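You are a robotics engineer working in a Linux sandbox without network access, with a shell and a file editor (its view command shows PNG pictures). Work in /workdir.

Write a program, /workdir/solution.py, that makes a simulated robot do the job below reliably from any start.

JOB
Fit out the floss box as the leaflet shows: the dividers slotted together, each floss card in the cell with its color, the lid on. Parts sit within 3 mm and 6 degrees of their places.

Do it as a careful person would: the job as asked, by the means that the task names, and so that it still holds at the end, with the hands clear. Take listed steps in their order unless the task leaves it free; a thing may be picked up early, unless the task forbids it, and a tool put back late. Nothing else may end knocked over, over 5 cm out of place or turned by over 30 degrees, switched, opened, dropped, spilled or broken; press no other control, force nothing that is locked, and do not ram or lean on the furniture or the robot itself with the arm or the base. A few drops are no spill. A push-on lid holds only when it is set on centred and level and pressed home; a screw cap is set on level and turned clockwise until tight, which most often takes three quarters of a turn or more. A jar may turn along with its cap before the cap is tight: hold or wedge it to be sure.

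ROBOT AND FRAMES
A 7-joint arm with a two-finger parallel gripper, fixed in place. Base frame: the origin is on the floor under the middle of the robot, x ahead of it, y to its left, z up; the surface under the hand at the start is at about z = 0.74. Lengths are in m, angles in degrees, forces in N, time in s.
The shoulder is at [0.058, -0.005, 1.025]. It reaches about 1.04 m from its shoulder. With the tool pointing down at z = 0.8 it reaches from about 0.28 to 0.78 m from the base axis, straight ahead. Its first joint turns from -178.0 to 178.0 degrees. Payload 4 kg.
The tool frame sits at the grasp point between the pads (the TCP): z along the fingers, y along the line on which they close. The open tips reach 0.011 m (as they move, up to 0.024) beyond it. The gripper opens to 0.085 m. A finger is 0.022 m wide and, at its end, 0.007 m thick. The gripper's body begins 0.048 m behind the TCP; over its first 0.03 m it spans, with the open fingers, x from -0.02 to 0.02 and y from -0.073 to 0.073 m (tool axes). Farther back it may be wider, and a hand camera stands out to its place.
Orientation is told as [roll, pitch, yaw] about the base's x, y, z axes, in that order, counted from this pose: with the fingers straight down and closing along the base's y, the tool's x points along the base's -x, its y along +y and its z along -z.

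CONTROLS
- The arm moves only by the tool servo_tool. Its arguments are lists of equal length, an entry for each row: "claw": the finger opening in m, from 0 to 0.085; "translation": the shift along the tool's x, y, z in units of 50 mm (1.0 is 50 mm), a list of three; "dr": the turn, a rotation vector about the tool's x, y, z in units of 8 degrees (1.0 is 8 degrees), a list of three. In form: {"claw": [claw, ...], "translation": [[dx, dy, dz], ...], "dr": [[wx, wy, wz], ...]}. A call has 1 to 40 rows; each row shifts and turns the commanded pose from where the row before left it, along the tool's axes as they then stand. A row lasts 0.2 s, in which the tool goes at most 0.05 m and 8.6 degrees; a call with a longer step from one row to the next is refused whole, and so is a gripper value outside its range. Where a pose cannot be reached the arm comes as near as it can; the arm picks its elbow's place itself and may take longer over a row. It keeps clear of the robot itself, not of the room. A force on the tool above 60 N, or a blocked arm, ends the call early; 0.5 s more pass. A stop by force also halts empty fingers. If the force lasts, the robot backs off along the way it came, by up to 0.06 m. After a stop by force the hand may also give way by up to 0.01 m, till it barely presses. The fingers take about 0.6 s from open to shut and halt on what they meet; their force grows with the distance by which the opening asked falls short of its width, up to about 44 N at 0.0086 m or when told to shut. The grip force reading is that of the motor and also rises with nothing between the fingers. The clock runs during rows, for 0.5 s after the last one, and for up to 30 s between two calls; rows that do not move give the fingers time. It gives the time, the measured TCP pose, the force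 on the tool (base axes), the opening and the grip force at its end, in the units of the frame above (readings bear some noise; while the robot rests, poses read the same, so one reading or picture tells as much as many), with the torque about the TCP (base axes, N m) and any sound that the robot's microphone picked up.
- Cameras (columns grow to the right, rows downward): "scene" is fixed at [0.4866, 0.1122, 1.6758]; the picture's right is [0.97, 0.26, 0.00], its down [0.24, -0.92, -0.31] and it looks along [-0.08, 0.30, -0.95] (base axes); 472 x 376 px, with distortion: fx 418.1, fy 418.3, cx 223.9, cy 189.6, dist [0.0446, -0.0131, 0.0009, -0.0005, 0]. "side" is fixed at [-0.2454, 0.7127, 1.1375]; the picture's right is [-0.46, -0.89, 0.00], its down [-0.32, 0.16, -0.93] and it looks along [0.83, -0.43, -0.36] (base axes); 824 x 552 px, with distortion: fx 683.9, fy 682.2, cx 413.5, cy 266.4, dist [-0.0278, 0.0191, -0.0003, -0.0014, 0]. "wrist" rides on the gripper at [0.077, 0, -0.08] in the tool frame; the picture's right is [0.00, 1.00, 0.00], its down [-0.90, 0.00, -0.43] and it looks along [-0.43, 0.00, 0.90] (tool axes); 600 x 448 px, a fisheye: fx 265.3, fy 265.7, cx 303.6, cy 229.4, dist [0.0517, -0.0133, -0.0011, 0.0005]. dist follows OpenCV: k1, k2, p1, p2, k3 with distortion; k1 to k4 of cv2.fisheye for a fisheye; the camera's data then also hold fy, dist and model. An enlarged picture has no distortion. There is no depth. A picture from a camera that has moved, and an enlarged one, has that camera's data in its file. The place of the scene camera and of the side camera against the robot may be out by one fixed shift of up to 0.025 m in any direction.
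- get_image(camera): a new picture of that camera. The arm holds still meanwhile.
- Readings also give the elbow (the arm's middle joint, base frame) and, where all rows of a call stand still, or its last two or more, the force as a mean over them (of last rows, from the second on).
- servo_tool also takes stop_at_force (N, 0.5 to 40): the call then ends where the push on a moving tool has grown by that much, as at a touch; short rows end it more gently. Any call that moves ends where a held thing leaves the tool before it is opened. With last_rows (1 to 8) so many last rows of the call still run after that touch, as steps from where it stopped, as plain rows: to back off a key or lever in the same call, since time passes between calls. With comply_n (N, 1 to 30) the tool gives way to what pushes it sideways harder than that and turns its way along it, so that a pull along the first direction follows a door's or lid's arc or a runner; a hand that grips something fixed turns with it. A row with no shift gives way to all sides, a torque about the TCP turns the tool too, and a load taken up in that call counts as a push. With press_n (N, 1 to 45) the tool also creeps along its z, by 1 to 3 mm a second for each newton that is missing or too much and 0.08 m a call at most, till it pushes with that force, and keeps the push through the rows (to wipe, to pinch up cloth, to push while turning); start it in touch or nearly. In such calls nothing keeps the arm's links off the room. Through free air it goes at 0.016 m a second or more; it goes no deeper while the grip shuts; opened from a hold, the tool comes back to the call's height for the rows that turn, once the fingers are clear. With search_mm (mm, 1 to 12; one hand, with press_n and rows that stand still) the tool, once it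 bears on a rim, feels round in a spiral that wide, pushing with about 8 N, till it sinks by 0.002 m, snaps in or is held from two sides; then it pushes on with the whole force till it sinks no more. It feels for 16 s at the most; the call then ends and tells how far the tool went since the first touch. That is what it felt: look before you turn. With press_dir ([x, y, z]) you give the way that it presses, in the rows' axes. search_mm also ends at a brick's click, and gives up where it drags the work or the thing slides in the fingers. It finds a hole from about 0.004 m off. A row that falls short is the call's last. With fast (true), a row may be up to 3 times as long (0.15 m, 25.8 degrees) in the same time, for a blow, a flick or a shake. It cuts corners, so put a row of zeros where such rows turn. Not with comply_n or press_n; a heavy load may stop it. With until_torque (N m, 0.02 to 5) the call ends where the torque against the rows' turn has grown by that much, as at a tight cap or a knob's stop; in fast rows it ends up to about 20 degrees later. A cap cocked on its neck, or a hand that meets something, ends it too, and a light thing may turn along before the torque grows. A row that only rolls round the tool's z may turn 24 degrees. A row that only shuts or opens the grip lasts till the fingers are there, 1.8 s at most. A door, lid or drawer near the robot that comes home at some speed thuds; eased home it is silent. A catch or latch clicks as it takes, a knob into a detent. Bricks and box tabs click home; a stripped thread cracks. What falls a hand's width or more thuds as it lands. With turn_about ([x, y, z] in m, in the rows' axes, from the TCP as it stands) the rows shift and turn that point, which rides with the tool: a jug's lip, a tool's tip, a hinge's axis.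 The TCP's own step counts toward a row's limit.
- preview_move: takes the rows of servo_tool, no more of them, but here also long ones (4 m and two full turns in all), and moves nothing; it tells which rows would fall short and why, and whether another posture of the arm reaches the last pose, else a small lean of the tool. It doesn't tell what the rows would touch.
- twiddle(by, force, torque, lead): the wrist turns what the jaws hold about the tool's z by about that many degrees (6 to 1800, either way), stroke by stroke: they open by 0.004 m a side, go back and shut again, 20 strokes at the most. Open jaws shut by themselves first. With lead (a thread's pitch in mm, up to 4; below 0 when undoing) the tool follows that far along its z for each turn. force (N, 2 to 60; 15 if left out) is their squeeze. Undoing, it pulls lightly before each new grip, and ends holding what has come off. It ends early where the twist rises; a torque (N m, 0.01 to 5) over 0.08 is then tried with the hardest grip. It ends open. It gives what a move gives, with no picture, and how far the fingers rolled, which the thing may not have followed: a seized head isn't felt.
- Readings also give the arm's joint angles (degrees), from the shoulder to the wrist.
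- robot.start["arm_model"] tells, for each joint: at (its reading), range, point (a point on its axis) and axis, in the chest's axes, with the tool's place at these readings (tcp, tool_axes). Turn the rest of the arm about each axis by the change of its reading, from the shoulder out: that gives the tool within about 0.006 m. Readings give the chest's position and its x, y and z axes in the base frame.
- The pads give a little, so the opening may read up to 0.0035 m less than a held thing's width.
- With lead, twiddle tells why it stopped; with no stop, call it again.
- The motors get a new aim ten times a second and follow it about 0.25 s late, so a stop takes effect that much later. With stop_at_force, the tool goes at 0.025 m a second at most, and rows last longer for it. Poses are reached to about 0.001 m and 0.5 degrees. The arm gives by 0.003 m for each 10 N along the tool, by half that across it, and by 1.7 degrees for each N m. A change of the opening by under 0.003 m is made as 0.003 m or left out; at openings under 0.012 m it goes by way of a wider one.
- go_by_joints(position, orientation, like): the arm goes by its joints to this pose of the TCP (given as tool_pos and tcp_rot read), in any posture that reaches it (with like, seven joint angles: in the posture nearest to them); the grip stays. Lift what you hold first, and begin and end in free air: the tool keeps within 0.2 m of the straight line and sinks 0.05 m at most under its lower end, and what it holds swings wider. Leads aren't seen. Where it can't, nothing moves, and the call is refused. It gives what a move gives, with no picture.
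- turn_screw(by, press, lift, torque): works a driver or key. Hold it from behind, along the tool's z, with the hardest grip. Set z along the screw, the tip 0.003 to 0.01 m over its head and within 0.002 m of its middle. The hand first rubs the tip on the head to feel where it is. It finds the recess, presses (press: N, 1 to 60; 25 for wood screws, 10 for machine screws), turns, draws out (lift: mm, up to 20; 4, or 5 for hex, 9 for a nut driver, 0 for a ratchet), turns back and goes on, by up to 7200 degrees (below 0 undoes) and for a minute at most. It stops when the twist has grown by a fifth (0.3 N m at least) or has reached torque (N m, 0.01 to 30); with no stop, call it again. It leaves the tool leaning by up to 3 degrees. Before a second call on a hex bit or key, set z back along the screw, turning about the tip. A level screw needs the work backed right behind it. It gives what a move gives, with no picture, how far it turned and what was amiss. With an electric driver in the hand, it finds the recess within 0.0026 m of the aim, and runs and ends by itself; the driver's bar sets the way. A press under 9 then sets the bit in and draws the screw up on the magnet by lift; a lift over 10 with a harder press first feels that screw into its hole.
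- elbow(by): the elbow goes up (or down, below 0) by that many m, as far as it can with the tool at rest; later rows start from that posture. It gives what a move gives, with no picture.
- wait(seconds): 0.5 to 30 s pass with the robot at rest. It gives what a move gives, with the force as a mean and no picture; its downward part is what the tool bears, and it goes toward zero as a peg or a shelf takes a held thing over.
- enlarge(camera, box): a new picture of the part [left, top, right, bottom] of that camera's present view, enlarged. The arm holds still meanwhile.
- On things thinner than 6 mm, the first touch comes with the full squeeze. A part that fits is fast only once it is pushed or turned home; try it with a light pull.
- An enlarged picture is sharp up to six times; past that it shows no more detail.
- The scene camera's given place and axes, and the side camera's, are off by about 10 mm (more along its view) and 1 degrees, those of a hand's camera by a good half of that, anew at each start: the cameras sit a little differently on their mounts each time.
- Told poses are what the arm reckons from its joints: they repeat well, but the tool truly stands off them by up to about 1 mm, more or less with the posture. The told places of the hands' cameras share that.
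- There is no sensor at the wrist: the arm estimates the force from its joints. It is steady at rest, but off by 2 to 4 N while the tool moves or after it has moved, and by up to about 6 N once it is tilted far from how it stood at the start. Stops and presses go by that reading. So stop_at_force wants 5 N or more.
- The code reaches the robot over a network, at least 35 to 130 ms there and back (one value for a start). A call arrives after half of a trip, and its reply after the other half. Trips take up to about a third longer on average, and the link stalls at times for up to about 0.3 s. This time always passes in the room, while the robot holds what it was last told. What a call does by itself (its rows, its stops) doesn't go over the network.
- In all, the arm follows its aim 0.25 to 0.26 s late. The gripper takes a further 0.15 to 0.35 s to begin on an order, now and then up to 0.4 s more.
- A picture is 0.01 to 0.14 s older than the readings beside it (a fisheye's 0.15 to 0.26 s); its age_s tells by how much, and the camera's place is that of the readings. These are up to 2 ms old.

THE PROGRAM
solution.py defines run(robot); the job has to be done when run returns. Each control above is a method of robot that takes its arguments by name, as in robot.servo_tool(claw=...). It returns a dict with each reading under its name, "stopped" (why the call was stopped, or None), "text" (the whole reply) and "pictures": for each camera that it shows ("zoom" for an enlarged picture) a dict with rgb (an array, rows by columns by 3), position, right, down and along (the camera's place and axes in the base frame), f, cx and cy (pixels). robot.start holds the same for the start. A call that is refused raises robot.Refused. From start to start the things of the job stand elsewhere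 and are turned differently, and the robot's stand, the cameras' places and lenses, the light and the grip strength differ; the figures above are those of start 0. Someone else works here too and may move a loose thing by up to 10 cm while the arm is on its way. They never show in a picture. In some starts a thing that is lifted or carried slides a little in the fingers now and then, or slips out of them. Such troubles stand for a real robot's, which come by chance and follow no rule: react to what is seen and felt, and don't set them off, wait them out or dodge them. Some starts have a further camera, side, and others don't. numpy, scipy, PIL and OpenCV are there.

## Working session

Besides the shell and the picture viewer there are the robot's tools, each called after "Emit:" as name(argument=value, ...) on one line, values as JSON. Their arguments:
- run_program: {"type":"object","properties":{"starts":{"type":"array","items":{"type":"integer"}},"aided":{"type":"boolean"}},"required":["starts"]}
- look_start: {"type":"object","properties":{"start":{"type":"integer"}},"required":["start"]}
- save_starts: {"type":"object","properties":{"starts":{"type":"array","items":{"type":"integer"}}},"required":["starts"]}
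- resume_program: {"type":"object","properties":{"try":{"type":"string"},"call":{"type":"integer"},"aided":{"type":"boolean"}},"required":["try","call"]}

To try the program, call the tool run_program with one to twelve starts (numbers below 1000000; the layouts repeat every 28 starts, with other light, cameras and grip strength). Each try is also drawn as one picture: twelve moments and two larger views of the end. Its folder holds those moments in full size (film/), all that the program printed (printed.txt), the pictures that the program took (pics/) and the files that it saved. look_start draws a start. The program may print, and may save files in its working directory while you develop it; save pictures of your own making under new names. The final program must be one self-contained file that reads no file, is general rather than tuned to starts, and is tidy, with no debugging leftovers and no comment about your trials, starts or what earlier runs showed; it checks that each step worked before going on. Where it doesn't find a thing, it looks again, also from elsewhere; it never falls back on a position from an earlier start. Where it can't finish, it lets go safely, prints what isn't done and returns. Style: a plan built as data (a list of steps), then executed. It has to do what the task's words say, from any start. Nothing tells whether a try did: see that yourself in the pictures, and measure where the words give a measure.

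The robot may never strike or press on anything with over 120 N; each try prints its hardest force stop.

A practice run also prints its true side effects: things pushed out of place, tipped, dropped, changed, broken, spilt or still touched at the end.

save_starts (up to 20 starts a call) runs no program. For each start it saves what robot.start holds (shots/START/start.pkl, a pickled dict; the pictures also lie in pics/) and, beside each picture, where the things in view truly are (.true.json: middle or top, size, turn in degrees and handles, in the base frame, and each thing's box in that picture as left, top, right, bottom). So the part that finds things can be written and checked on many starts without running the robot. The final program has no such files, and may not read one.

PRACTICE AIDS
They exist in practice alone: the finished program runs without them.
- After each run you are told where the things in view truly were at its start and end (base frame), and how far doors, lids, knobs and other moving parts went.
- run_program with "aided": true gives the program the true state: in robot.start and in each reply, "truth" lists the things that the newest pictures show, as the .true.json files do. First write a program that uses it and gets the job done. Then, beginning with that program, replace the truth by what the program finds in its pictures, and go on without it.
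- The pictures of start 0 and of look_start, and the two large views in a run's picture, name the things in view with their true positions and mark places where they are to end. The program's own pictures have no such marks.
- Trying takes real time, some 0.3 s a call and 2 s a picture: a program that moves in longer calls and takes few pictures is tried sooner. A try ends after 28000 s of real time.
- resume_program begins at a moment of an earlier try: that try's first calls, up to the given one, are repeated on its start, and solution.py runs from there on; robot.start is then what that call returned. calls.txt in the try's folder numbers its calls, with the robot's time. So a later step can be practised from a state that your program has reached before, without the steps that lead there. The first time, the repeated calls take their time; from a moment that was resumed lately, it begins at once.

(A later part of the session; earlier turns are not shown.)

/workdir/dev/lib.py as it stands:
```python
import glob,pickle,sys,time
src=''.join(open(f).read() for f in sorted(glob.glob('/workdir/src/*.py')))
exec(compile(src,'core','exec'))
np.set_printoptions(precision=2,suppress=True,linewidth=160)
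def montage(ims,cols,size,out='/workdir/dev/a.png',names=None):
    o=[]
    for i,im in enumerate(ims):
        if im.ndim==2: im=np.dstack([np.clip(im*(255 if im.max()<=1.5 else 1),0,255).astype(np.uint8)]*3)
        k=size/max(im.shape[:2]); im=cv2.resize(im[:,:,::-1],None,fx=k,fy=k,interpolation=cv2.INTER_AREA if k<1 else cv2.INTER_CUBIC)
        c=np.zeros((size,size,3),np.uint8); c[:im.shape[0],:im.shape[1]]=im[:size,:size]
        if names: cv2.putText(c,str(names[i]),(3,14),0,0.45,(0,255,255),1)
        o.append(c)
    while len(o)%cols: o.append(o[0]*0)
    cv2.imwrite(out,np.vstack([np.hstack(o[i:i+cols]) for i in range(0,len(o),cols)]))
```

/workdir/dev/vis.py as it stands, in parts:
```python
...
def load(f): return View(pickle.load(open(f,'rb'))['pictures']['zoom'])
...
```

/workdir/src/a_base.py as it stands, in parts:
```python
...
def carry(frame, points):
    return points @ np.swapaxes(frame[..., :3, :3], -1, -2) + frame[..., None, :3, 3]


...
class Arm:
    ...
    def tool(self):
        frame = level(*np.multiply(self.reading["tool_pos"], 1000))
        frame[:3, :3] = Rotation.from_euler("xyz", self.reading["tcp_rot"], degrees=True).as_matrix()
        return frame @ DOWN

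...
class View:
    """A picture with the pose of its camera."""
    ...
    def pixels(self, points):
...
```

Emit:
run_program(starts=[2,3,4,5,6,7,8,10,13,17,22,25], aided=true)

```text
start 2: the program ran to its end; ended at 45 s after 26 calls; force stops 0; side effects: none; picture: runs/012_start2/film.png
truly, at the start (base frame, m): floss box middle [0.541, 0.414, 0.758], turned -45.0 degrees; comb strip middle [0.699, 0.14, 0.762], turned 44.0 degrees; comb strip middle [0.728, 0.11, 0.762], turned 44.0 degrees; tab divider middle [0.58, 0.261, 0.769], turned -46.0 degrees; tab divider middle [0.609, 0.231, 0.769], turned -46.0 degrees; tab divider middle [0.639, 0.201, 0.769], turned -46.0 degrees; tab divider middle [0.668, 0.171, 0.769], turned -46.0 degrees; floss card middle [0.408, 0.604, 0.77], turned -45.0 degrees; floss card middle [0.308, 0.569, 0.77], turned -45.0 degrees; floss card middle [0.473, 0.538, 0.77], turned -45.0 degrees; floss card middle [0.343, 0.669, 0.77], turned -45.0 degrees; floss card middle [0.373, 0.504, 0.77], turned -45.0 degrees; floss card middle [0.34, 0.536, 0.77], turned -45.0 degrees; floss card middle [0.44, 0.571, 0.77], turned -45.0 degrees; floss card middle [0.406, 0.471, 0.77], turned -45.0 degrees; floss card middle [0.375, 0.636, 0.77], turned -45.0 degrees
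truly, at the end (base frame, m): floss box middle [0.541, 0.414, 0.758], turned -45.0 degrees; comb strip middle [0.699, 0.14, 0.762], turned 44.0 degrees; comb strip middle [0.728, 0.11, 0.762], turned 44.0 degrees; tab divider middle [0.58, 0.261, 0.769], turned -46.0 degrees; tab divider middle [0.609, 0.231, 0.769], turned -46.0 degrees; tab divider middle [0.639, 0.201, 0.769], turned -46.0 degrees; tab divider middle [0.668, 0.171, 0.769], turned -46.0 degrees; floss card middle [0.408, 0.604, 0.77], turned -45.0 degrees; floss card middle [0.308, 0.569, 0.77], turned -45.0 degrees; floss card middle [0.473, 0.538, 0.77], turned -45.0 degrees; floss card middle [0.343, 0.669, 0.77], turned -45.0 degrees; floss card middle [0.373, 0.504, 0.77], turned -45.0 degrees; floss card middle [0.34, 0.536, 0.77], turned -45.0 degrees; floss card middle [0.44, 0.571, 0.77], turned -45.0 degrees; floss card middle [0.406, 0.471, 0.77], turned -45.0 degrees; floss card middle [0.375, 0.636, 0.77], turned -45.0 degrees

start 3: the program ran to its end; ended at 43 s after 26 calls; force stops 0; side effects: none; picture: runs/012_start3/film.png
truly, at the start (base frame, m): floss box middle [0.48, 0.404, 0.758], turned 117.0 degrees; comb strip middle [0.654, 0.18, 0.762], turned 45.0 degrees; comb strip middle [0.684, 0.15, 0.762], turned 45.0 degrees; tab divider middle [0.534, 0.3, 0.769], turned -45.0 degrees; tab divider middle [0.564, 0.27, 0.769], turned -45.0 degrees; tab divider middle [0.594, 0.241, 0.769], turned -45.0 degrees; tab divider middle [0.623, 0.211, 0.769], turned -45.0 degrees; floss card middle [0.372, 0.639, 0.77], turned -45.0 degrees; floss card middle [0.273, 0.604, 0.77], turned -45.0 degrees; floss card middle [0.437, 0.574, 0.77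], turned -45.0 degrees; floss card middle [0.307, 0.704, 0.77], turned -45.0 degrees; floss card middle [0.338, 0.539, 0.77], turned -45.0 degrees; floss card middle [0.305, 0.572, 0.77], turned -45.0 degrees; floss card middle [0.405, 0.606, 0.77], turned -45.0 degrees; floss card middle [0.37, 0.507, 0.77], turned -45.0 degrees; floss card middle [0.34, 0.671, 0.77], turned -45.0 degrees
truly, at the end (base frame, m): floss box middle [0.485, 0.448, 0.758], turned 117.0 degrees; comb strip middle [0.654, 0.18, 0.762], turned 45.0 degrees; comb strip middle [0.684, 0.15, 0.762], turned 45.0 degrees; tab divider middle [0.534, 0.3, 0.769], turned -45.0 degrees; tab divider middle [0.564, 0.27, 0.769], turned -45.0 degrees; tab divider middle [0.594, 0.241, 0.769], turned -45.0 degrees; tab divider middle [0.623, 0.211, 0.769], turned -45.0 degrees; floss card middle [0.372, 0.639, 0.77], turned -45.0 degrees; floss card middle [0.273, 0.604, 0.77], turned -45.0 degrees; floss card middle [0.437, 0.574, 0.77], turned -45.0 degrees; floss card middle [0.307, 0.704, 0.77], turned -45.0 degrees; floss card middle [0.338, 0.539, 0.77], turned -45.0 degrees; floss card middle [0.305, 0.572, 0.77], turned -45.0 degrees; floss card middle [0.405, 0.606, 0.77], turned -45.0 degrees; floss card middle [0.37, 0.507, 0.77], turned -45.0 degrees; floss card middle [0.34, 0.671, 0.77], turned -45.0 degrees

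start 4: the program ran to its end; ended at 45 s after 26 calls; force stops 0; side effects: none; picture: runs/012_start4/film.png
truly, at the start (base frame, m): floss box middle [0.488, 0.416, 0.758], turned 124.0 degrees; comb strip middle [0.655, 0.176, 0.762], turned 46.0 degrees; comb strip middle [0.685, 0.146, 0.762], turned 46.0 degrees; tab divider middle [0.533, 0.294, 0.769], turned -44.0 degrees; tab divider middle [0.563, 0.265, 0.769], turned -44.0 degrees; tab divider middle [0.593, 0.236, 0.769], turned -44.0 degrees; tab divider middle [0.624, 0.206, 0.769], turned -44.0 degrees; floss card middle [0.372, 0.639, 0.77], turned -45.0 degrees; floss card middle [0.273, 0.604, 0.77], turned -45.0 degrees; floss card middle [0.437, 0.574, 0.77], turned -45.0 degrees; floss card middle [0.307, 0.704, 0.77], turned -45.0 degrees; floss card middle [0.338, 0.539, 0.77], turned -45.0 degrees; floss card middle [0.305, 0.572, 0.77], turned -45.0 degrees; floss card middle [0.405, 0.606, 0.77], turned -45.0 degrees; floss card middle [0.37, 0.507, 0.77], turned -45.0 degrees; floss card middle [0.34, 0.671, 0.77], turned -45.0 degrees
truly, at the end (base frame, m): floss box middle [0.488, 0.416, 0.758], turned 124.0 degrees; comb strip middle [0.655, 0.176, 0.762], turned 46.0 degrees; comb strip middle [0.685, 0.146, 0.762], turned 46.0 degrees; tab divider middle [0.533, 0.294, 0.769], turned -44.0 degrees; tab divider middle [0.563, 0.265, 0.769], turned -44.0 degrees; tab divider middle [0.593, 0.236, 0.769], turned -44.0 degrees; tab divider middle [0.624, 0.206, 0.769], turned -44.0 degrees; floss card middle [0.372, 0.639, 0.77], turned -45.0 degrees; floss card middle [0.273, 0.604, 0.77], turned -45.0 degrees; floss card middle [0.437, 0.574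, 0.77], turned -45.0 degrees; floss card middle [0.307, 0.704, 0.77], turned -45.0 degrees; floss card middle [0.338, 0.539, 0.77], turned -45.0 degrees; floss card middle [0.305, 0.572, 0.77], turned -45.0 degrees; floss card middle [0.405, 0.606, 0.77], turned -45.0 degrees; floss card middle [0.37, 0.507, 0.77], turned -45.0 degrees; floss card middle [0.34, 0.671, 0.77], turned -45.0 degrees

start 5: the program ran to its end; ended at 44 s after 26 calls; force stops 0; side effects: none; picture: runs/012_start5/film.png
truly, at the start (base frame, m): floss box middle [0.541, 0.343, 0.758], turned -45.0 degrees; comb strip middle [0.687, 0.07, 0.762], turned 44.0 degrees; comb strip middle [0.717, 0.04, 0.762], turned 44.0 degrees; tab divider middle [0.568, 0.191, 0.769], turned -46.0 degrees; tab divider middle [0.597, 0.161, 0.769], turned -46.0 degrees; tab divider middle [0.627, 0.131, 0.769], turned -46.0 degrees; tab divider middle [0.656, 0.101, 0.769], turned -46.0 degrees; floss card middle [0.408, 0.533, 0.77], turned -45.0 degrees; floss card middle [0.308, 0.498, 0.77], turned -45.0 degrees; floss card middle [0.473, 0.468, 0.77], turned -45.0 degrees; floss card middle [0.343, 0.598, 0.77], turned -45.0 degrees; floss card middle [0.373, 0.433, 0.77], turned -45.0 degrees; floss card middle [0.34, 0.466, 0.77], turned -45.0 degrees; floss card middle [0.44, 0.5, 0.77], turned -45.0 degrees; floss card middle [0.406, 0.401, 0.77], turned -45.0 degrees; floss card middle [0.375, 0.565, 0.77], turned -45.0 degrees
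truly, at the end (base frame, m): floss box middle [0.541, 0.343, 0.758], turned -45.0 degrees; comb strip middle [0.687, 0.07, 0.762], turned 44.0 degrees; comb strip middle [0.717, 0.04, 0.762], turned 44.0 degrees; tab divider middle [0.568, 0.191, 0.769], turned -46.0 degrees; tab divider middle [0.597, 0.161, 0.769], turned -46.0 degrees; tab divider middle [0.627, 0.131, 0.769], turned -46.0 degrees; tab divider middle [0.656, 0.101, 0.769], turned -46.0 degrees; floss card middle [0.408, 0.533, 0.77], turned -45.0 degrees; floss card middle [0.308, 0.498, 0.77], turned -45.0 degrees; floss card middle [0.473, 0.468, 0.77], turned -45.0 degrees; floss card middle [0.343, 0.598, 0.77], turned -45.0 degrees; floss card middle [0.373, 0.433, 0.77], turned -45.0 degrees; floss card middle [0.34, 0.466, 0.77], turned -45.0 degrees; floss card middle [0.44, 0.5, 0.77], turned -45.0 degrees; floss card middle [0.406, 0.401, 0.77], turned -45.0 degrees; floss card middle [0.375, 0.565, 0.77], turned -45.0 degrees

start 6: the program ran to its end; ended at 42 s after 26 calls; force stops 0; side effects: none; picture: runs/012_start6/film.png
truly, at the start (base frame, m): floss box middle [0.551, 0.339, 0.758], turned 132.0 degrees; comb strip middle [0.725, 0.109, 0.762], turned 45.0 degrees; comb strip middle [0.755, 0.08, 0.762], turned 45.0 degrees; tab divider middle [0.605, 0.229, 0.769], turned -45.0 degrees; tab divider middle [0.635, 0.2, 0.769], turned -45.0 degrees; tab divider middle [0.664, 0.17, 0.769], turned -45.0 degrees; tab divider middle [0.694, 0.14, 0.769], turned -45.0 degrees; floss card middle [0.443, 0.568, 0.77], turned -45.0 degrees; floss card middle [0.343, 0.534, 0.77], turned -45.0 degrees; floss card middle [0.508, 0.503, 0.77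], turned -45.0 degrees; floss card middle [0.378, 0.633, 0.77], turned -45.0 degrees; floss card middle [0.408, 0.468, 0.77], turned -45.0 degrees; floss card middle [0.376, 0.501, 0.77], turned -45.0 degrees; floss card middle [0.476, 0.536, 0.77], turned -45.0 degrees; floss card middle [0.441, 0.436, 0.77], turned -45.0 degrees; floss card middle [0.41, 0.601, 0.77], turned -45.0 degrees
truly, at the end (base frame, m): floss box middle [0.551, 0.339, 0.758], turned 132.0 degrees; comb strip middle [0.725, 0.109, 0.762], turned 45.0 degrees; comb strip middle [0.755, 0.08, 0.762], turned 45.0 degrees; tab divider middle [0.605, 0.229, 0.769], turned -45.0 degrees; tab divider middle [0.635, 0.2, 0.769], turned -45.0 degrees; tab divider middle [0.664, 0.17, 0.769], turned -45.0 degrees; tab divider middle [0.694, 0.14, 0.769], turned -45.0 degrees; floss card middle [0.443, 0.568, 0.77], turned -45.0 degrees; floss card middle [0.343, 0.534, 0.77], turned -45.0 degrees; floss card middle [0.508, 0.503, 0.77], turned -45.0 degrees; floss card middle [0.378, 0.633, 0.77], turned -45.0 degrees; floss card middle [0.408, 0.468, 0.77], turned -45.0 degrees; floss card middle [0.376, 0.501, 0.77], turned -45.0 degrees; floss card middle [0.476, 0.536, 0.77], turned -45.0 degrees; floss card middle [0.441, 0.436, 0.77], turned -45.0 degrees; floss card middle [0.41, 0.601, 0.77], turned -45.0 degrees

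start 7: the program ran to its end; ended at 45 s after 26 calls; force stops 0; side effects: none; picture: runs/012_start7/film.png
truly, at the start (base frame, m): floss box middle [0.435, 0.378, 0.758], turned -45.0 degrees; comb strip middle [0.584, 0.109, 0.762], turned 45.0 degrees; comb strip middle [0.613, 0.08, 0.762], turned 45.0 degrees; tab divider middle [0.464, 0.229, 0.769], turned -45.0 degrees; tab divider middle [0.493, 0.2, 0.769], turned -45.0 degrees; tab divider middle [0.523, 0.17, 0.769], turned -45.0 degrees; tab divider middle [0.553, 0.14, 0.769], turned -45.0 degrees; floss card middle [0.302, 0.571, 0.77], turned -45.0 degrees; floss card middle [0.202, 0.536, 0.77], turned -45.0 degrees; floss card middle [0.367, 0.506, 0.77], turned -45.0 degrees; floss card middle [0.237, 0.636, 0.77], turned -45.0 degrees; floss card middle [0.267, 0.471, 0.77], turned -45.0 degrees; floss card middle [0.234, 0.504, 0.77], turned -45.0 degrees; floss card middle [0.334, 0.538, 0.77], turned -45.0 degrees; floss card middle [0.299, 0.439, 0.77], turned -45.0 degrees; floss card middle [0.269, 0.603, 0.77], turned -45.0 degrees
truly, at the end (base frame, m): floss box middle [0.435, 0.378, 0.758], turned -45.0 degrees; comb strip middle [0.584, 0.109, 0.762], turned 45.0 degrees; comb strip middle [0.613, 0.08, 0.762], turned 45.0 degrees; tab divider middle [0.464, 0.229, 0.769], turned -45.0 degrees; tab divider middle [0.493, 0.2, 0.769], turned -45.0 degrees; tab divider middle [0.523, 0.17, 0.769], turned -45.0 degrees; tab divider middle [0.553, 0.14, 0.769], turned -45.0 degrees; floss card middle [0.302, 0.571, 0.77], turned -45.0 degrees; floss card middle [0.202, 0.536, 0.77], turned -45.0 degrees; floss card middle [0.367, 0.506, 0.77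], turned -45.0 degrees; floss card middle [0.237, 0.636, 0.77], turned -45.0 degrees; floss card middle [0.267, 0.471, 0.77], turned -45.0 degrees; floss card middle [0.234, 0.504, 0.77], turned -45.0 degrees; floss card middle [0.334, 0.538, 0.77], turned -45.0 degrees; floss card middle [0.299, 0.439, 0.77], turned -45.0 degrees; floss card middle [0.269, 0.603, 0.77], turned -45.0 degrees

start 8: the program ran to its end; ended at 45 s after 26 calls; force stops 0; side effects: none; picture: runs/012_start8/film.png
truly, at the start (base frame, m): floss box middle [0.506, 0.449, 0.758], turned -45.0 degrees; comb strip middle [0.654, 0.18, 0.762], turned 45.0 degrees; comb strip middle [0.684, 0.15, 0.762], turned 45.0 degrees; tab divider middle [0.534, 0.3, 0.769], turned -45.0 degrees; tab divider middle [0.564, 0.27, 0.769], turned -45.0 degrees; tab divider middle [0.594, 0.241, 0.769], turned -45.0 degrees; tab divider middle [0.623, 0.211, 0.769], turned -45.0 degrees; floss card middle [0.372, 0.639, 0.77], turned -45.0 degrees; floss card middle [0.273, 0.604, 0.77], turned -45.0 degrees; floss card middle [0.437, 0.574, 0.77], turned -45.0 degrees; floss card middle [0.307, 0.704, 0.77], turned -45.0 degrees; floss card middle [0.338, 0.539, 0.77], turned -45.0 degrees; floss card middle [0.305, 0.572, 0.77], turned -45.0 degrees; floss card middle [0.405, 0.606, 0.77], turned -45.0 degrees; floss card middle [0.37, 0.507, 0.77], turned -45.0 degrees; floss card middle [0.34, 0.671, 0.77], turned -45.0 degrees
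truly, at the end (base frame, m): floss box middle [0.506, 0.449, 0.758], turned -45.0 degrees; comb strip middle [0.654, 0.18, 0.762], turned 45.0 degrees; comb strip middle [0.684, 0.15, 0.762], turned 45.0 degrees; tab divider middle [0.534, 0.3, 0.769], turned -45.0 degrees; tab divider middle [0.564, 0.27, 0.769], turned -45.0 degrees; tab divider middle [0.594, 0.241, 0.769], turned -45.0 degrees; tab divider middle [0.623, 0.211, 0.769], turned -45.0 degrees; floss card middle [0.372, 0.639, 0.77], turned -45.0 degrees; floss card middle [0.273, 0.604, 0.77], turned -45.0 degrees; floss card middle [0.437, 0.574, 0.77], turned -45.0 degrees; floss card middle [0.307, 0.704, 0.77], turned -45.0 degrees; floss card middle [0.338, 0.539, 0.77], turned -45.0 degrees; floss card middle [0.305, 0.572, 0.77], turned -45.0 degrees; floss card middle [0.405, 0.606, 0.77], turned -45.0 degrees; floss card middle [0.37, 0.507, 0.77], turned -45.0 degrees; floss card middle [0.34, 0.671, 0.77], turned -45.0 degrees

start 10: the program ran to its end; ended at 42 s after 26 calls; force stops 0; side effects: none; picture: runs/012_start10/film.png
truly, at the start (base frame, m): floss box middle [0.541, 0.272, 0.758], turned -45.0 degrees; comb strip middle [0.69, 0.003, 0.762], turned 45.0 degrees; comb strip middle [0.719, -0.027, 0.762], turned 45.0 degrees; tab divider middle [0.57, 0.123, 0.769], turned -45.0 degrees; tab divider middle [0.599, 0.094, 0.769], turned -45.0 degrees; tab divider middle [0.629, 0.064, 0.769], turned -45.0 degrees; tab divider middle [0.659, 0.034, 0.769], turned -45.0 degrees; floss card middle [0.408, 0.462, 0.77], turned -45.0 degrees; floss card middle [0.308, 0.427, 0.77], turned -45.0 degrees; floss card middle [0.473, 0.397,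 0.77], turned -45.0 degrees; floss card middle [0.343, 0.527, 0.77], turned -45.0 degrees; floss card middle [0.373, 0.362, 0.77], turned -45.0 degrees; floss card middle [0.34, 0.395, 0.77], turned -45.0 degrees; floss card middle [0.44, 0.43, 0.77], turned -45.0 degrees; floss card middle [0.406, 0.33, 0.77], turned -45.0 degrees; floss card middle [0.375, 0.495, 0.77], turned -45.0 degrees
truly, at the end (base frame, m): floss box middle [0.541, 0.272, 0.758], turned -45.0 degrees; comb strip middle [0.69, 0.003, 0.762], turned 45.0 degrees; comb strip middle [0.719, -0.027, 0.762], turned 45.0 degrees; tab divider middle [0.57, 0.123, 0.769], turned -45.0 degrees; tab divider middle [0.599, 0.094, 0.769], turned -45.0 degrees; tab divider middle [0.629, 0.064, 0.769], turned -45.0 degrees; tab divider middle [0.659, 0.034, 0.769], turned -45.0 degrees; floss card middle [0.408, 0.462, 0.77], turned -45.0 degrees; floss card middle [0.308, 0.427, 0.77], turned -45.0 degrees; floss card middle [0.473, 0.397, 0.77], turned -45.0 degrees; floss card middle [0.343, 0.527, 0.77], turned -45.0 degrees; floss card middle [0.373, 0.362, 0.77], turned -45.0 degrees; floss card middle [0.34, 0.395, 0.77], turned -45.0 degrees; floss card middle [0.44, 0.43, 0.77], turned -45.0 degrees; floss card middle [0.406, 0.33, 0.77], turned -45.0 degrees; floss card middle [0.375, 0.495, 0.77], turned -45.0 degrees

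start 13: the program ran to its end; ended at 44 s after 26 calls; force stops 0; side effects: none; picture: runs/012_start13/film.png
truly, at the start (base frame, m): floss box middle [0.535, 0.465, 0.758], turned 50.0 degrees; comb strip middle [0.654, 0.18, 0.762], turned 45.0 degrees; comb strip middle [0.684, 0.15, 0.762], turned 45.0 degrees; tab divider middle [0.534, 0.3, 0.769], turned -45.0 degrees; tab divider middle [0.564, 0.27, 0.769], turned -45.0 degrees; tab divider middle [0.594, 0.241, 0.769], turned -45.0 degrees; tab divider middle [0.623, 0.211, 0.769], turned -45.0 degrees; floss card middle [0.372, 0.639, 0.77], turned -45.0 degrees; floss card middle [0.273, 0.604, 0.77], turned -45.0 degrees; floss card middle [0.437, 0.574, 0.77], turned -45.0 degrees; floss card middle [0.307, 0.704, 0.77], turned -45.0 degrees; floss card middle [0.338, 0.539, 0.77], turned -45.0 degrees; floss card middle [0.305, 0.572, 0.77], turned -45.0 degrees; floss card middle [0.405, 0.606, 0.77], turned -45.0 degrees; floss card middle [0.37, 0.507, 0.77], turned -45.0 degrees; floss card middle [0.34, 0.671, 0.77], turned -45.0 degrees
truly, at the end (base frame, m): floss box middle [0.535, 0.465, 0.758], turned 50.0 degrees; comb strip middle [0.654, 0.18, 0.762], turned 45.0 degrees; comb strip middle [0.684, 0.15, 0.762], turned 45.0 degrees; tab divider middle [0.534, 0.3, 0.769], turned -45.0 degrees; tab divider middle [0.564, 0.27, 0.769], turned -45.0 degrees; tab divider middle [0.594, 0.241, 0.769], turned -45.0 degrees; tab divider middle [0.623, 0.211, 0.769], turned -45.0 degrees; floss card middle [0.372, 0.639, 0.77], turned -45.0 degrees; floss card middle [0.273, 0.604, 0.77], turned -45.0 degrees; floss card middle [0.437, 0.574, 0.77],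 turned -45.0 degrees; floss card middle [0.307, 0.704, 0.77], turned -45.0 degrees; floss card middle [0.338, 0.539, 0.77], turned -45.0 degrees; floss card middle [0.305, 0.572, 0.77], turned -45.0 degrees; floss card middle [0.405, 0.606, 0.77], turned -45.0 degrees; floss card middle [0.37, 0.507, 0.77], turned -45.0 degrees; floss card middle [0.34, 0.671, 0.77], turned -45.0 degrees

start 17: the program ran to its end; ended at 43 s after 26 calls; force stops 0; side effects: none; picture: runs/012_start17/film.png
truly, at the start (base frame, m): floss box middle [0.431, 0.411, 0.758], turned 134.0 degrees; comb strip middle [0.619, 0.145, 0.762], turned 45.0 degrees; comb strip middle [0.649, 0.115, 0.762], turned 45.0 degrees; tab divider middle [0.499, 0.265, 0.769], turned -45.0 degrees; tab divider middle [0.529, 0.235, 0.769], turned -45.0 degrees; tab divider middle [0.558, 0.205, 0.769], turned -45.0 degrees; tab divider middle [0.588, 0.176, 0.769], turned -45.0 degrees; floss card middle [0.337, 0.604, 0.77], turned -45.0 degrees; floss card middle [0.237, 0.569, 0.77], turned -45.0 degrees; floss card middle [0.402, 0.538, 0.77], turned -45.0 degrees; floss card middle [0.272, 0.669, 0.77], turned -45.0 degrees; floss card middle [0.302, 0.504, 0.77], turned -45.0 degrees; floss card middle [0.27, 0.536, 0.77], turned -45.0 degrees; floss card middle [0.369, 0.571, 0.77], turned -45.0 degrees; floss card middle [0.335, 0.471, 0.77], turned -45.0 degrees; floss card middle [0.304, 0.636, 0.77], turned -45.0 degrees
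truly, at the end (base frame, m): floss box middle [0.431, 0.411, 0.758], turned 134.0 degrees; comb strip middle [0.619, 0.145, 0.762], turned 45.0 degrees; comb strip middle [0.649, 0.115, 0.762], turned 45.0 degrees; tab divider middle [0.499, 0.265, 0.769], turned -45.0 degrees; tab divider middle [0.529, 0.235, 0.769], turned -45.0 degrees; tab divider middle [0.558, 0.205, 0.769], turned -45.0 degrees; tab divider middle [0.588, 0.176, 0.769], turned -45.0 degrees; floss card middle [0.337, 0.604, 0.77], turned -45.0 degrees; floss card middle [0.237, 0.569, 0.77], turned -45.0 degrees; floss card middle [0.402, 0.538, 0.77], turned -45.0 degrees; floss card middle [0.272, 0.669, 0.77], turned -45.0 degrees; floss card middle [0.302, 0.504, 0.77], turned -45.0 degrees; floss card middle [0.27, 0.536, 0.77], turned -45.0 degrees; floss card middle [0.369, 0.571, 0.77], turned -45.0 degrees; floss card middle [0.335, 0.471, 0.77], turned -45.0 degrees; floss card middle [0.304, 0.636, 0.77], turned -45.0 degrees

start 22: the program ran to its end; ended at 45 s after 26 calls; force stops 0; side effects: none; picture: runs/012_start22/film.png
truly, at the start (base frame, m): floss box middle [0.506, 0.463, 0.758], turned 122.0 degrees; comb strip middle [0.663, 0.175, 0.762], turned 47.0 degrees; comb strip middle [0.694, 0.147, 0.762], turned 47.0 degrees; tab divider middle [0.54, 0.292, 0.769], turned -43.0 degrees; tab divider middle [0.57, 0.263, 0.769], turned -43.0 degrees; tab divider middle [0.601, 0.234, 0.769], turned -43.0 degrees; tab divider middle [0.631, 0.206, 0.769], turned -43.0 degrees; floss card middle [0.372, 0.639, 0.77], turned -45.0 degrees; floss card middle [0.273, 0.604, 0.77], turned -45.0 degrees; floss card middle [0.437, 0.574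, 0.77], turned -45.0 degrees; floss card middle [0.307, 0.704, 0.77], turned -45.0 degrees; floss card middle [0.338, 0.539, 0.77], turned -45.0 degrees; floss card middle [0.305, 0.572, 0.77], turned -45.0 degrees; floss card middle [0.405, 0.606, 0.77], turned -45.0 degrees; floss card middle [0.37, 0.507, 0.77], turned -45.0 degrees; floss card middle [0.34, 0.671, 0.77], turned -45.0 degrees
truly, at the end (base frame, m): floss box middle [0.506, 0.463, 0.758], turned 122.0 degrees; comb strip middle [0.663, 0.175, 0.762], turned 47.0 degrees; comb strip middle [0.694, 0.147, 0.762], turned 47.0 degrees; tab divider middle [0.54, 0.292, 0.769], turned -43.0 degrees; tab divider middle [0.57, 0.263, 0.769], turned -43.0 degrees; tab divider middle [0.601, 0.234, 0.769], turned -43.0 degrees; tab divider middle [0.631, 0.206, 0.769], turned -43.0 degrees; floss card middle [0.372, 0.639, 0.77], turned -45.0 degrees; floss card middle [0.273, 0.604, 0.77], turned -45.0 degrees; floss card middle [0.437, 0.574, 0.77], turned -45.0 degrees; floss card middle [0.307, 0.704, 0.77], turned -45.0 degrees; floss card middle [0.338, 0.539, 0.77], turned -45.0 degrees; floss card middle [0.305, 0.572, 0.77], turned -45.0 degrees; floss card middle [0.405, 0.606, 0.77], turned -45.0 degrees; floss card middle [0.37, 0.507, 0.77], turned -45.0 degrees; floss card middle [0.34, 0.671, 0.77], turned -45.0 degrees

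start 25: the program ran to its end; ended at 43 s after 26 calls; force stops 0; side effects: none; picture: runs/012_start25/film.png
truly, at the start (base frame, m): floss box middle [0.491, 0.445, 0.758], turned 160.0 degrees; comb strip middle [0.654, 0.18, 0.762], turned 45.0 degrees; comb strip middle [0.684, 0.15, 0.762], turned 45.0 degrees; tab divider middle [0.534, 0.3, 0.769], turned -45.0 degrees; tab divider middle [0.564, 0.27, 0.769], turned -45.0 degrees; tab divider middle [0.594, 0.241, 0.769], turned -45.0 degrees; tab divider middle [0.623, 0.211, 0.769], turned -45.0 degrees; floss card middle [0.372, 0.639, 0.77], turned -45.0 degrees; floss card middle [0.273, 0.604, 0.77], turned -45.0 degrees; floss card middle [0.437, 0.574, 0.77], turned -45.0 degrees; floss card middle [0.307, 0.704, 0.77], turned -45.0 degrees; floss card middle [0.338, 0.539, 0.77], turned -45.0 degrees; floss card middle [0.305, 0.572, 0.77], turned -45.0 degrees; floss card middle [0.405, 0.606, 0.77], turned -45.0 degrees; floss card middle [0.37, 0.507, 0.77], turned -45.0 degrees; floss card middle [0.34, 0.671, 0.77], turned -45.0 degrees
truly, at the end (base frame, m): floss box middle [0.491, 0.445, 0.758], turned 160.0 degrees; comb strip middle [0.654, 0.18, 0.762], turned 45.0 degrees; comb strip middle [0.684, 0.15, 0.762], turned 45.0 degrees; tab divider middle [0.534, 0.3, 0.769], turned -45.0 degrees; tab divider middle [0.564, 0.27, 0.769], turned -45.0 degrees; tab divider middle [0.594, 0.241, 0.769], turned -45.0 degrees; tab divider middle [0.623, 0.211, 0.769], turned -45.0 degrees; floss card middle [0.372, 0.639, 0.77], turned -45.0 degrees; floss card middle [0.273, 0.604, 0.77], turned -45.0 degrees; floss card middle [0.437, 0.574, 0.77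], turned -45.0 degrees; floss card middle [0.307, 0.704, 0.77], turned -45.0 degrees; floss card middle [0.338, 0.539, 0.77], turned -45.0 degrees; floss card middle [0.305, 0.572, 0.77], turned -45.0 degrees; floss card middle [0.405, 0.606, 0.77], turned -45.0 degrees; floss card middle [0.37, 0.507, 0.77], turned -45.0 degrees; floss card middle [0.34, 0.671, 0.77], turned -45.0 degrees
```

```bash
cd /workdir; python3 - <<'E'
exec(open('/workdir/dev/lib.py').read())
ims=[];names=[]
for s,ks in ((3,['over','box0','box1','box2','box3','l0']),(7,['over','c0','d0','l0','l1','l2']),(8,['over','c0','d0','l0','l1','l2']),(22,['over','c1','d1','l0','l1','l2'])):
    d=pickle.load(open(f'/workdir/runs/012_start{s}/data.pkl','rb'))
    ims+=[d[k]['rgb'] for k in ks]; names+=[f"{s} {k} {d[k]['lens']['f']}" for k in ks]
montage(ims,6,320,names=names)
E
```

```text
(no output)
```

View /workdir/dev/a.png

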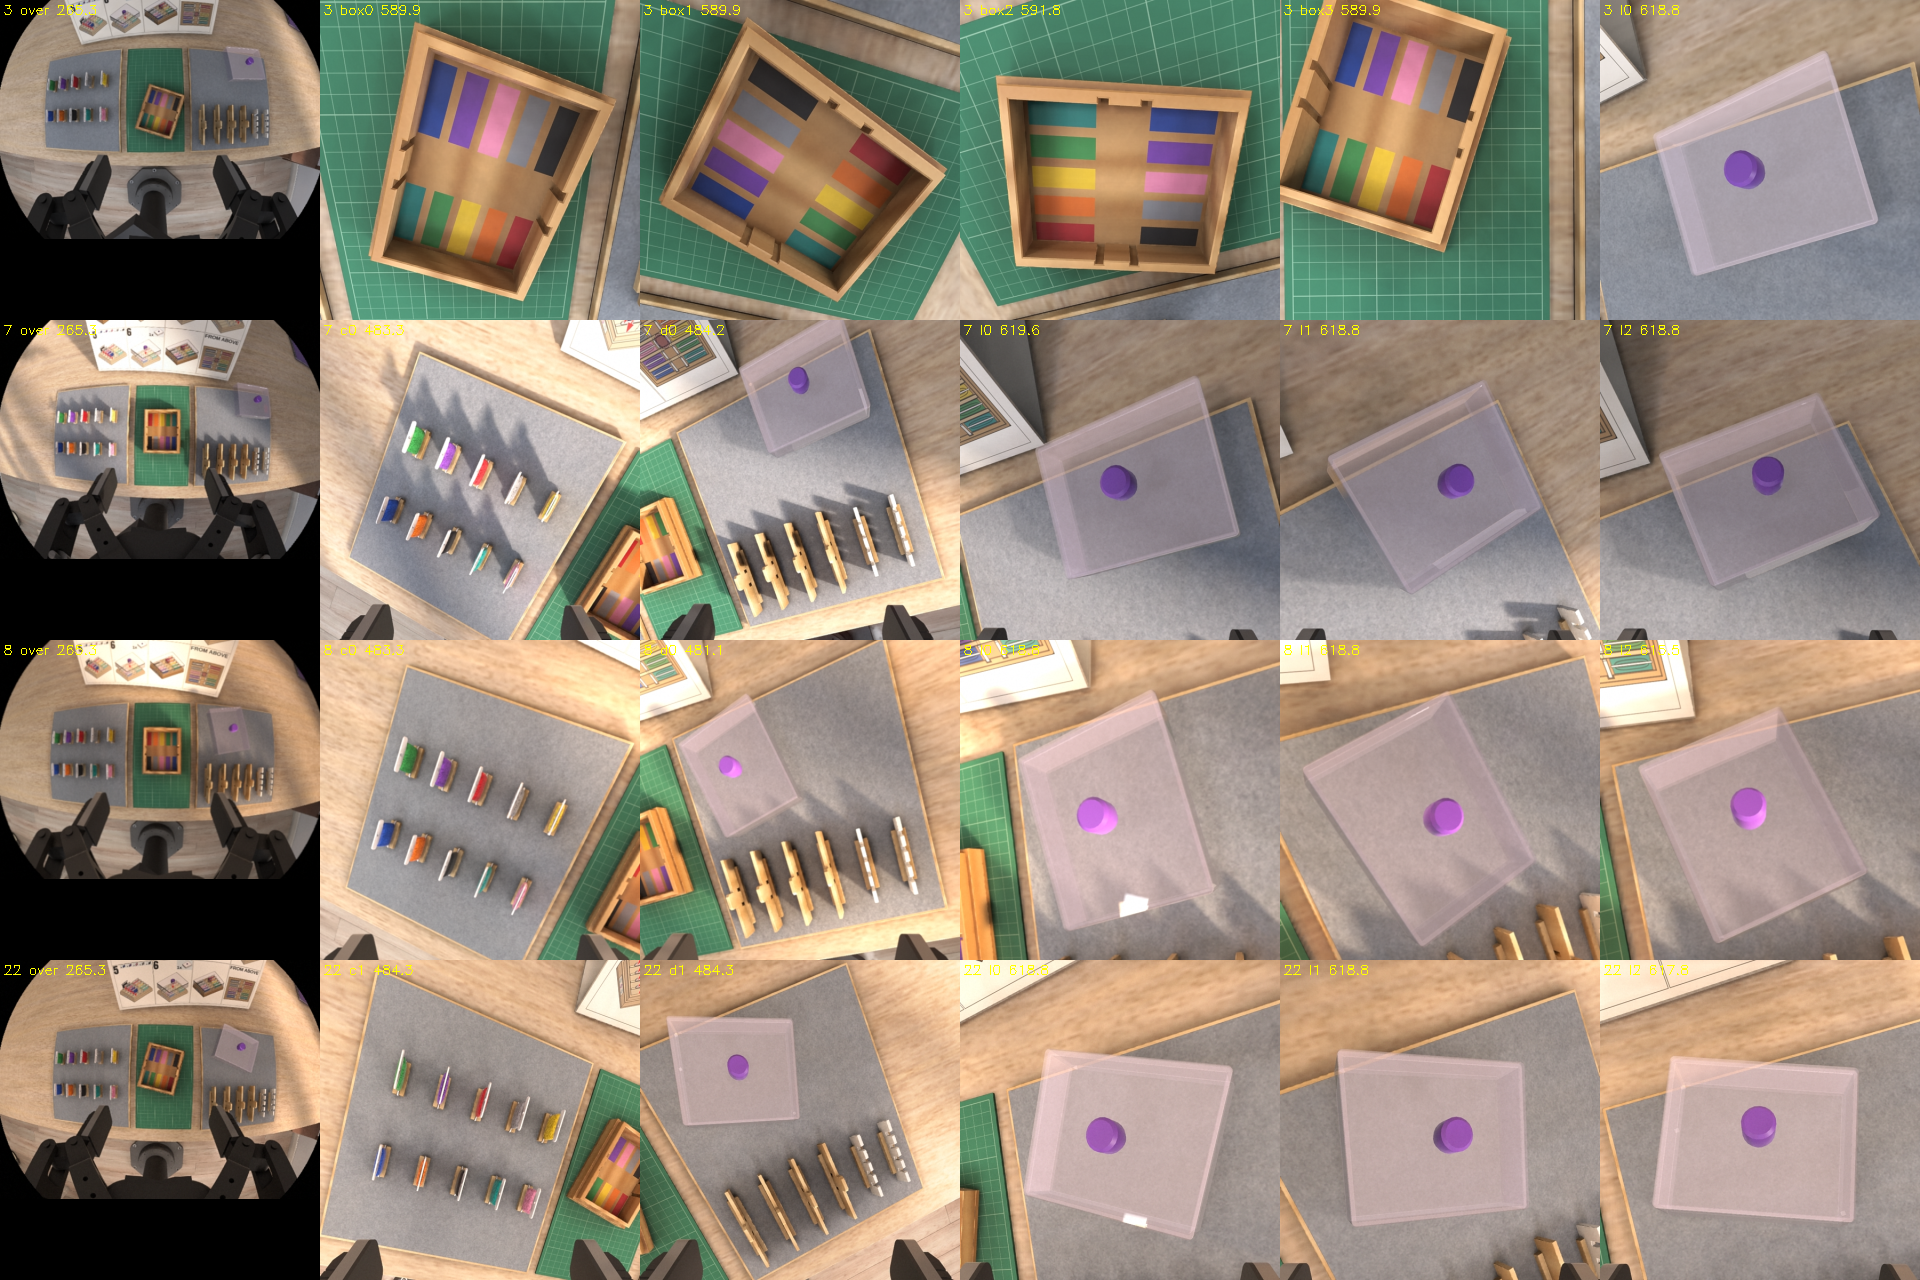

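```bash
cd /workdir; cat >> dev/lib.py <<'E'
def loadview(e,mount):
    v=View.__new__(View); v.rgb=e['rgb']; v.lens=e['lens']; v.tool=e['tool']; v.width=e['width']; v.frame=v.tool@mount; v.cache={}; return v
def loadrun(s,run='012'):
    return pickle.load(open(f'/workdir/runs/{run}_start{s}/data.pkl','rb'))
S12=[2,3,4,5,6,7,8,10,13,17,22,25]
def overlay(v,items,k=1,im=None):
    im=cv2.resize(v.rgb,None,fx=k,fy=k,interpolation=cv2.INTER_CUBIC) if im is None else im
    for it in items:
        sh,T=it[:2]; col=it[2] if len(it)>2 else (255,0,255)
        keep=sh.seen(T,v,it[3] if len(it)>3 else [])
        for u in (v.pixels(carry(T,sh.points[keep]))+.5)*k-.5:
            if abs(u).max()<5000: cv2.circle(im,(int(u[0]*16),int(u[1]*16)),12,col,-1,cv2.LINE_AA,4)
    return im
E
python3 - <<'E'
exec(open('/workdir/dev/lib.py').read())
ims=[]
for s in (7,8,22,13):
    d=loadrun(s)
    for k in ('c0','d1'):
        rgb=cv2.GaussianBlur(d[k]['rgb'].astype(np.float32),(0,0),0.8)+8
        lo,hi=rgb.min(2),rgb.max(2)
        bg=cv2.morphologyEx(cv2.GaussianBlur(lo,(0,0),1.5),cv2.MORPH_OPEN,np.ones((45,45)))
        white=(lo>1.25*bg)&(lo>0.72*hi)
        r,g,b=np.moveaxis(rgb,-1,0)
        wood=((r-b)>0.13*(r+b))&(g-b>0.25*(r-b))&(r>=g)
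        e=cv2.Canny(cv2.GaussianBlur(d[k]['rgb'],(0,0),0.8),25,60,L2gradient=True)
        im=d[k]['rgb']//2; im[white]=255; im[wood]=(200,120,0); im[e>0]=(0,0,255)
        ims.append(im)
montage(ims,4,480)
E
```

```text
(no output)
```

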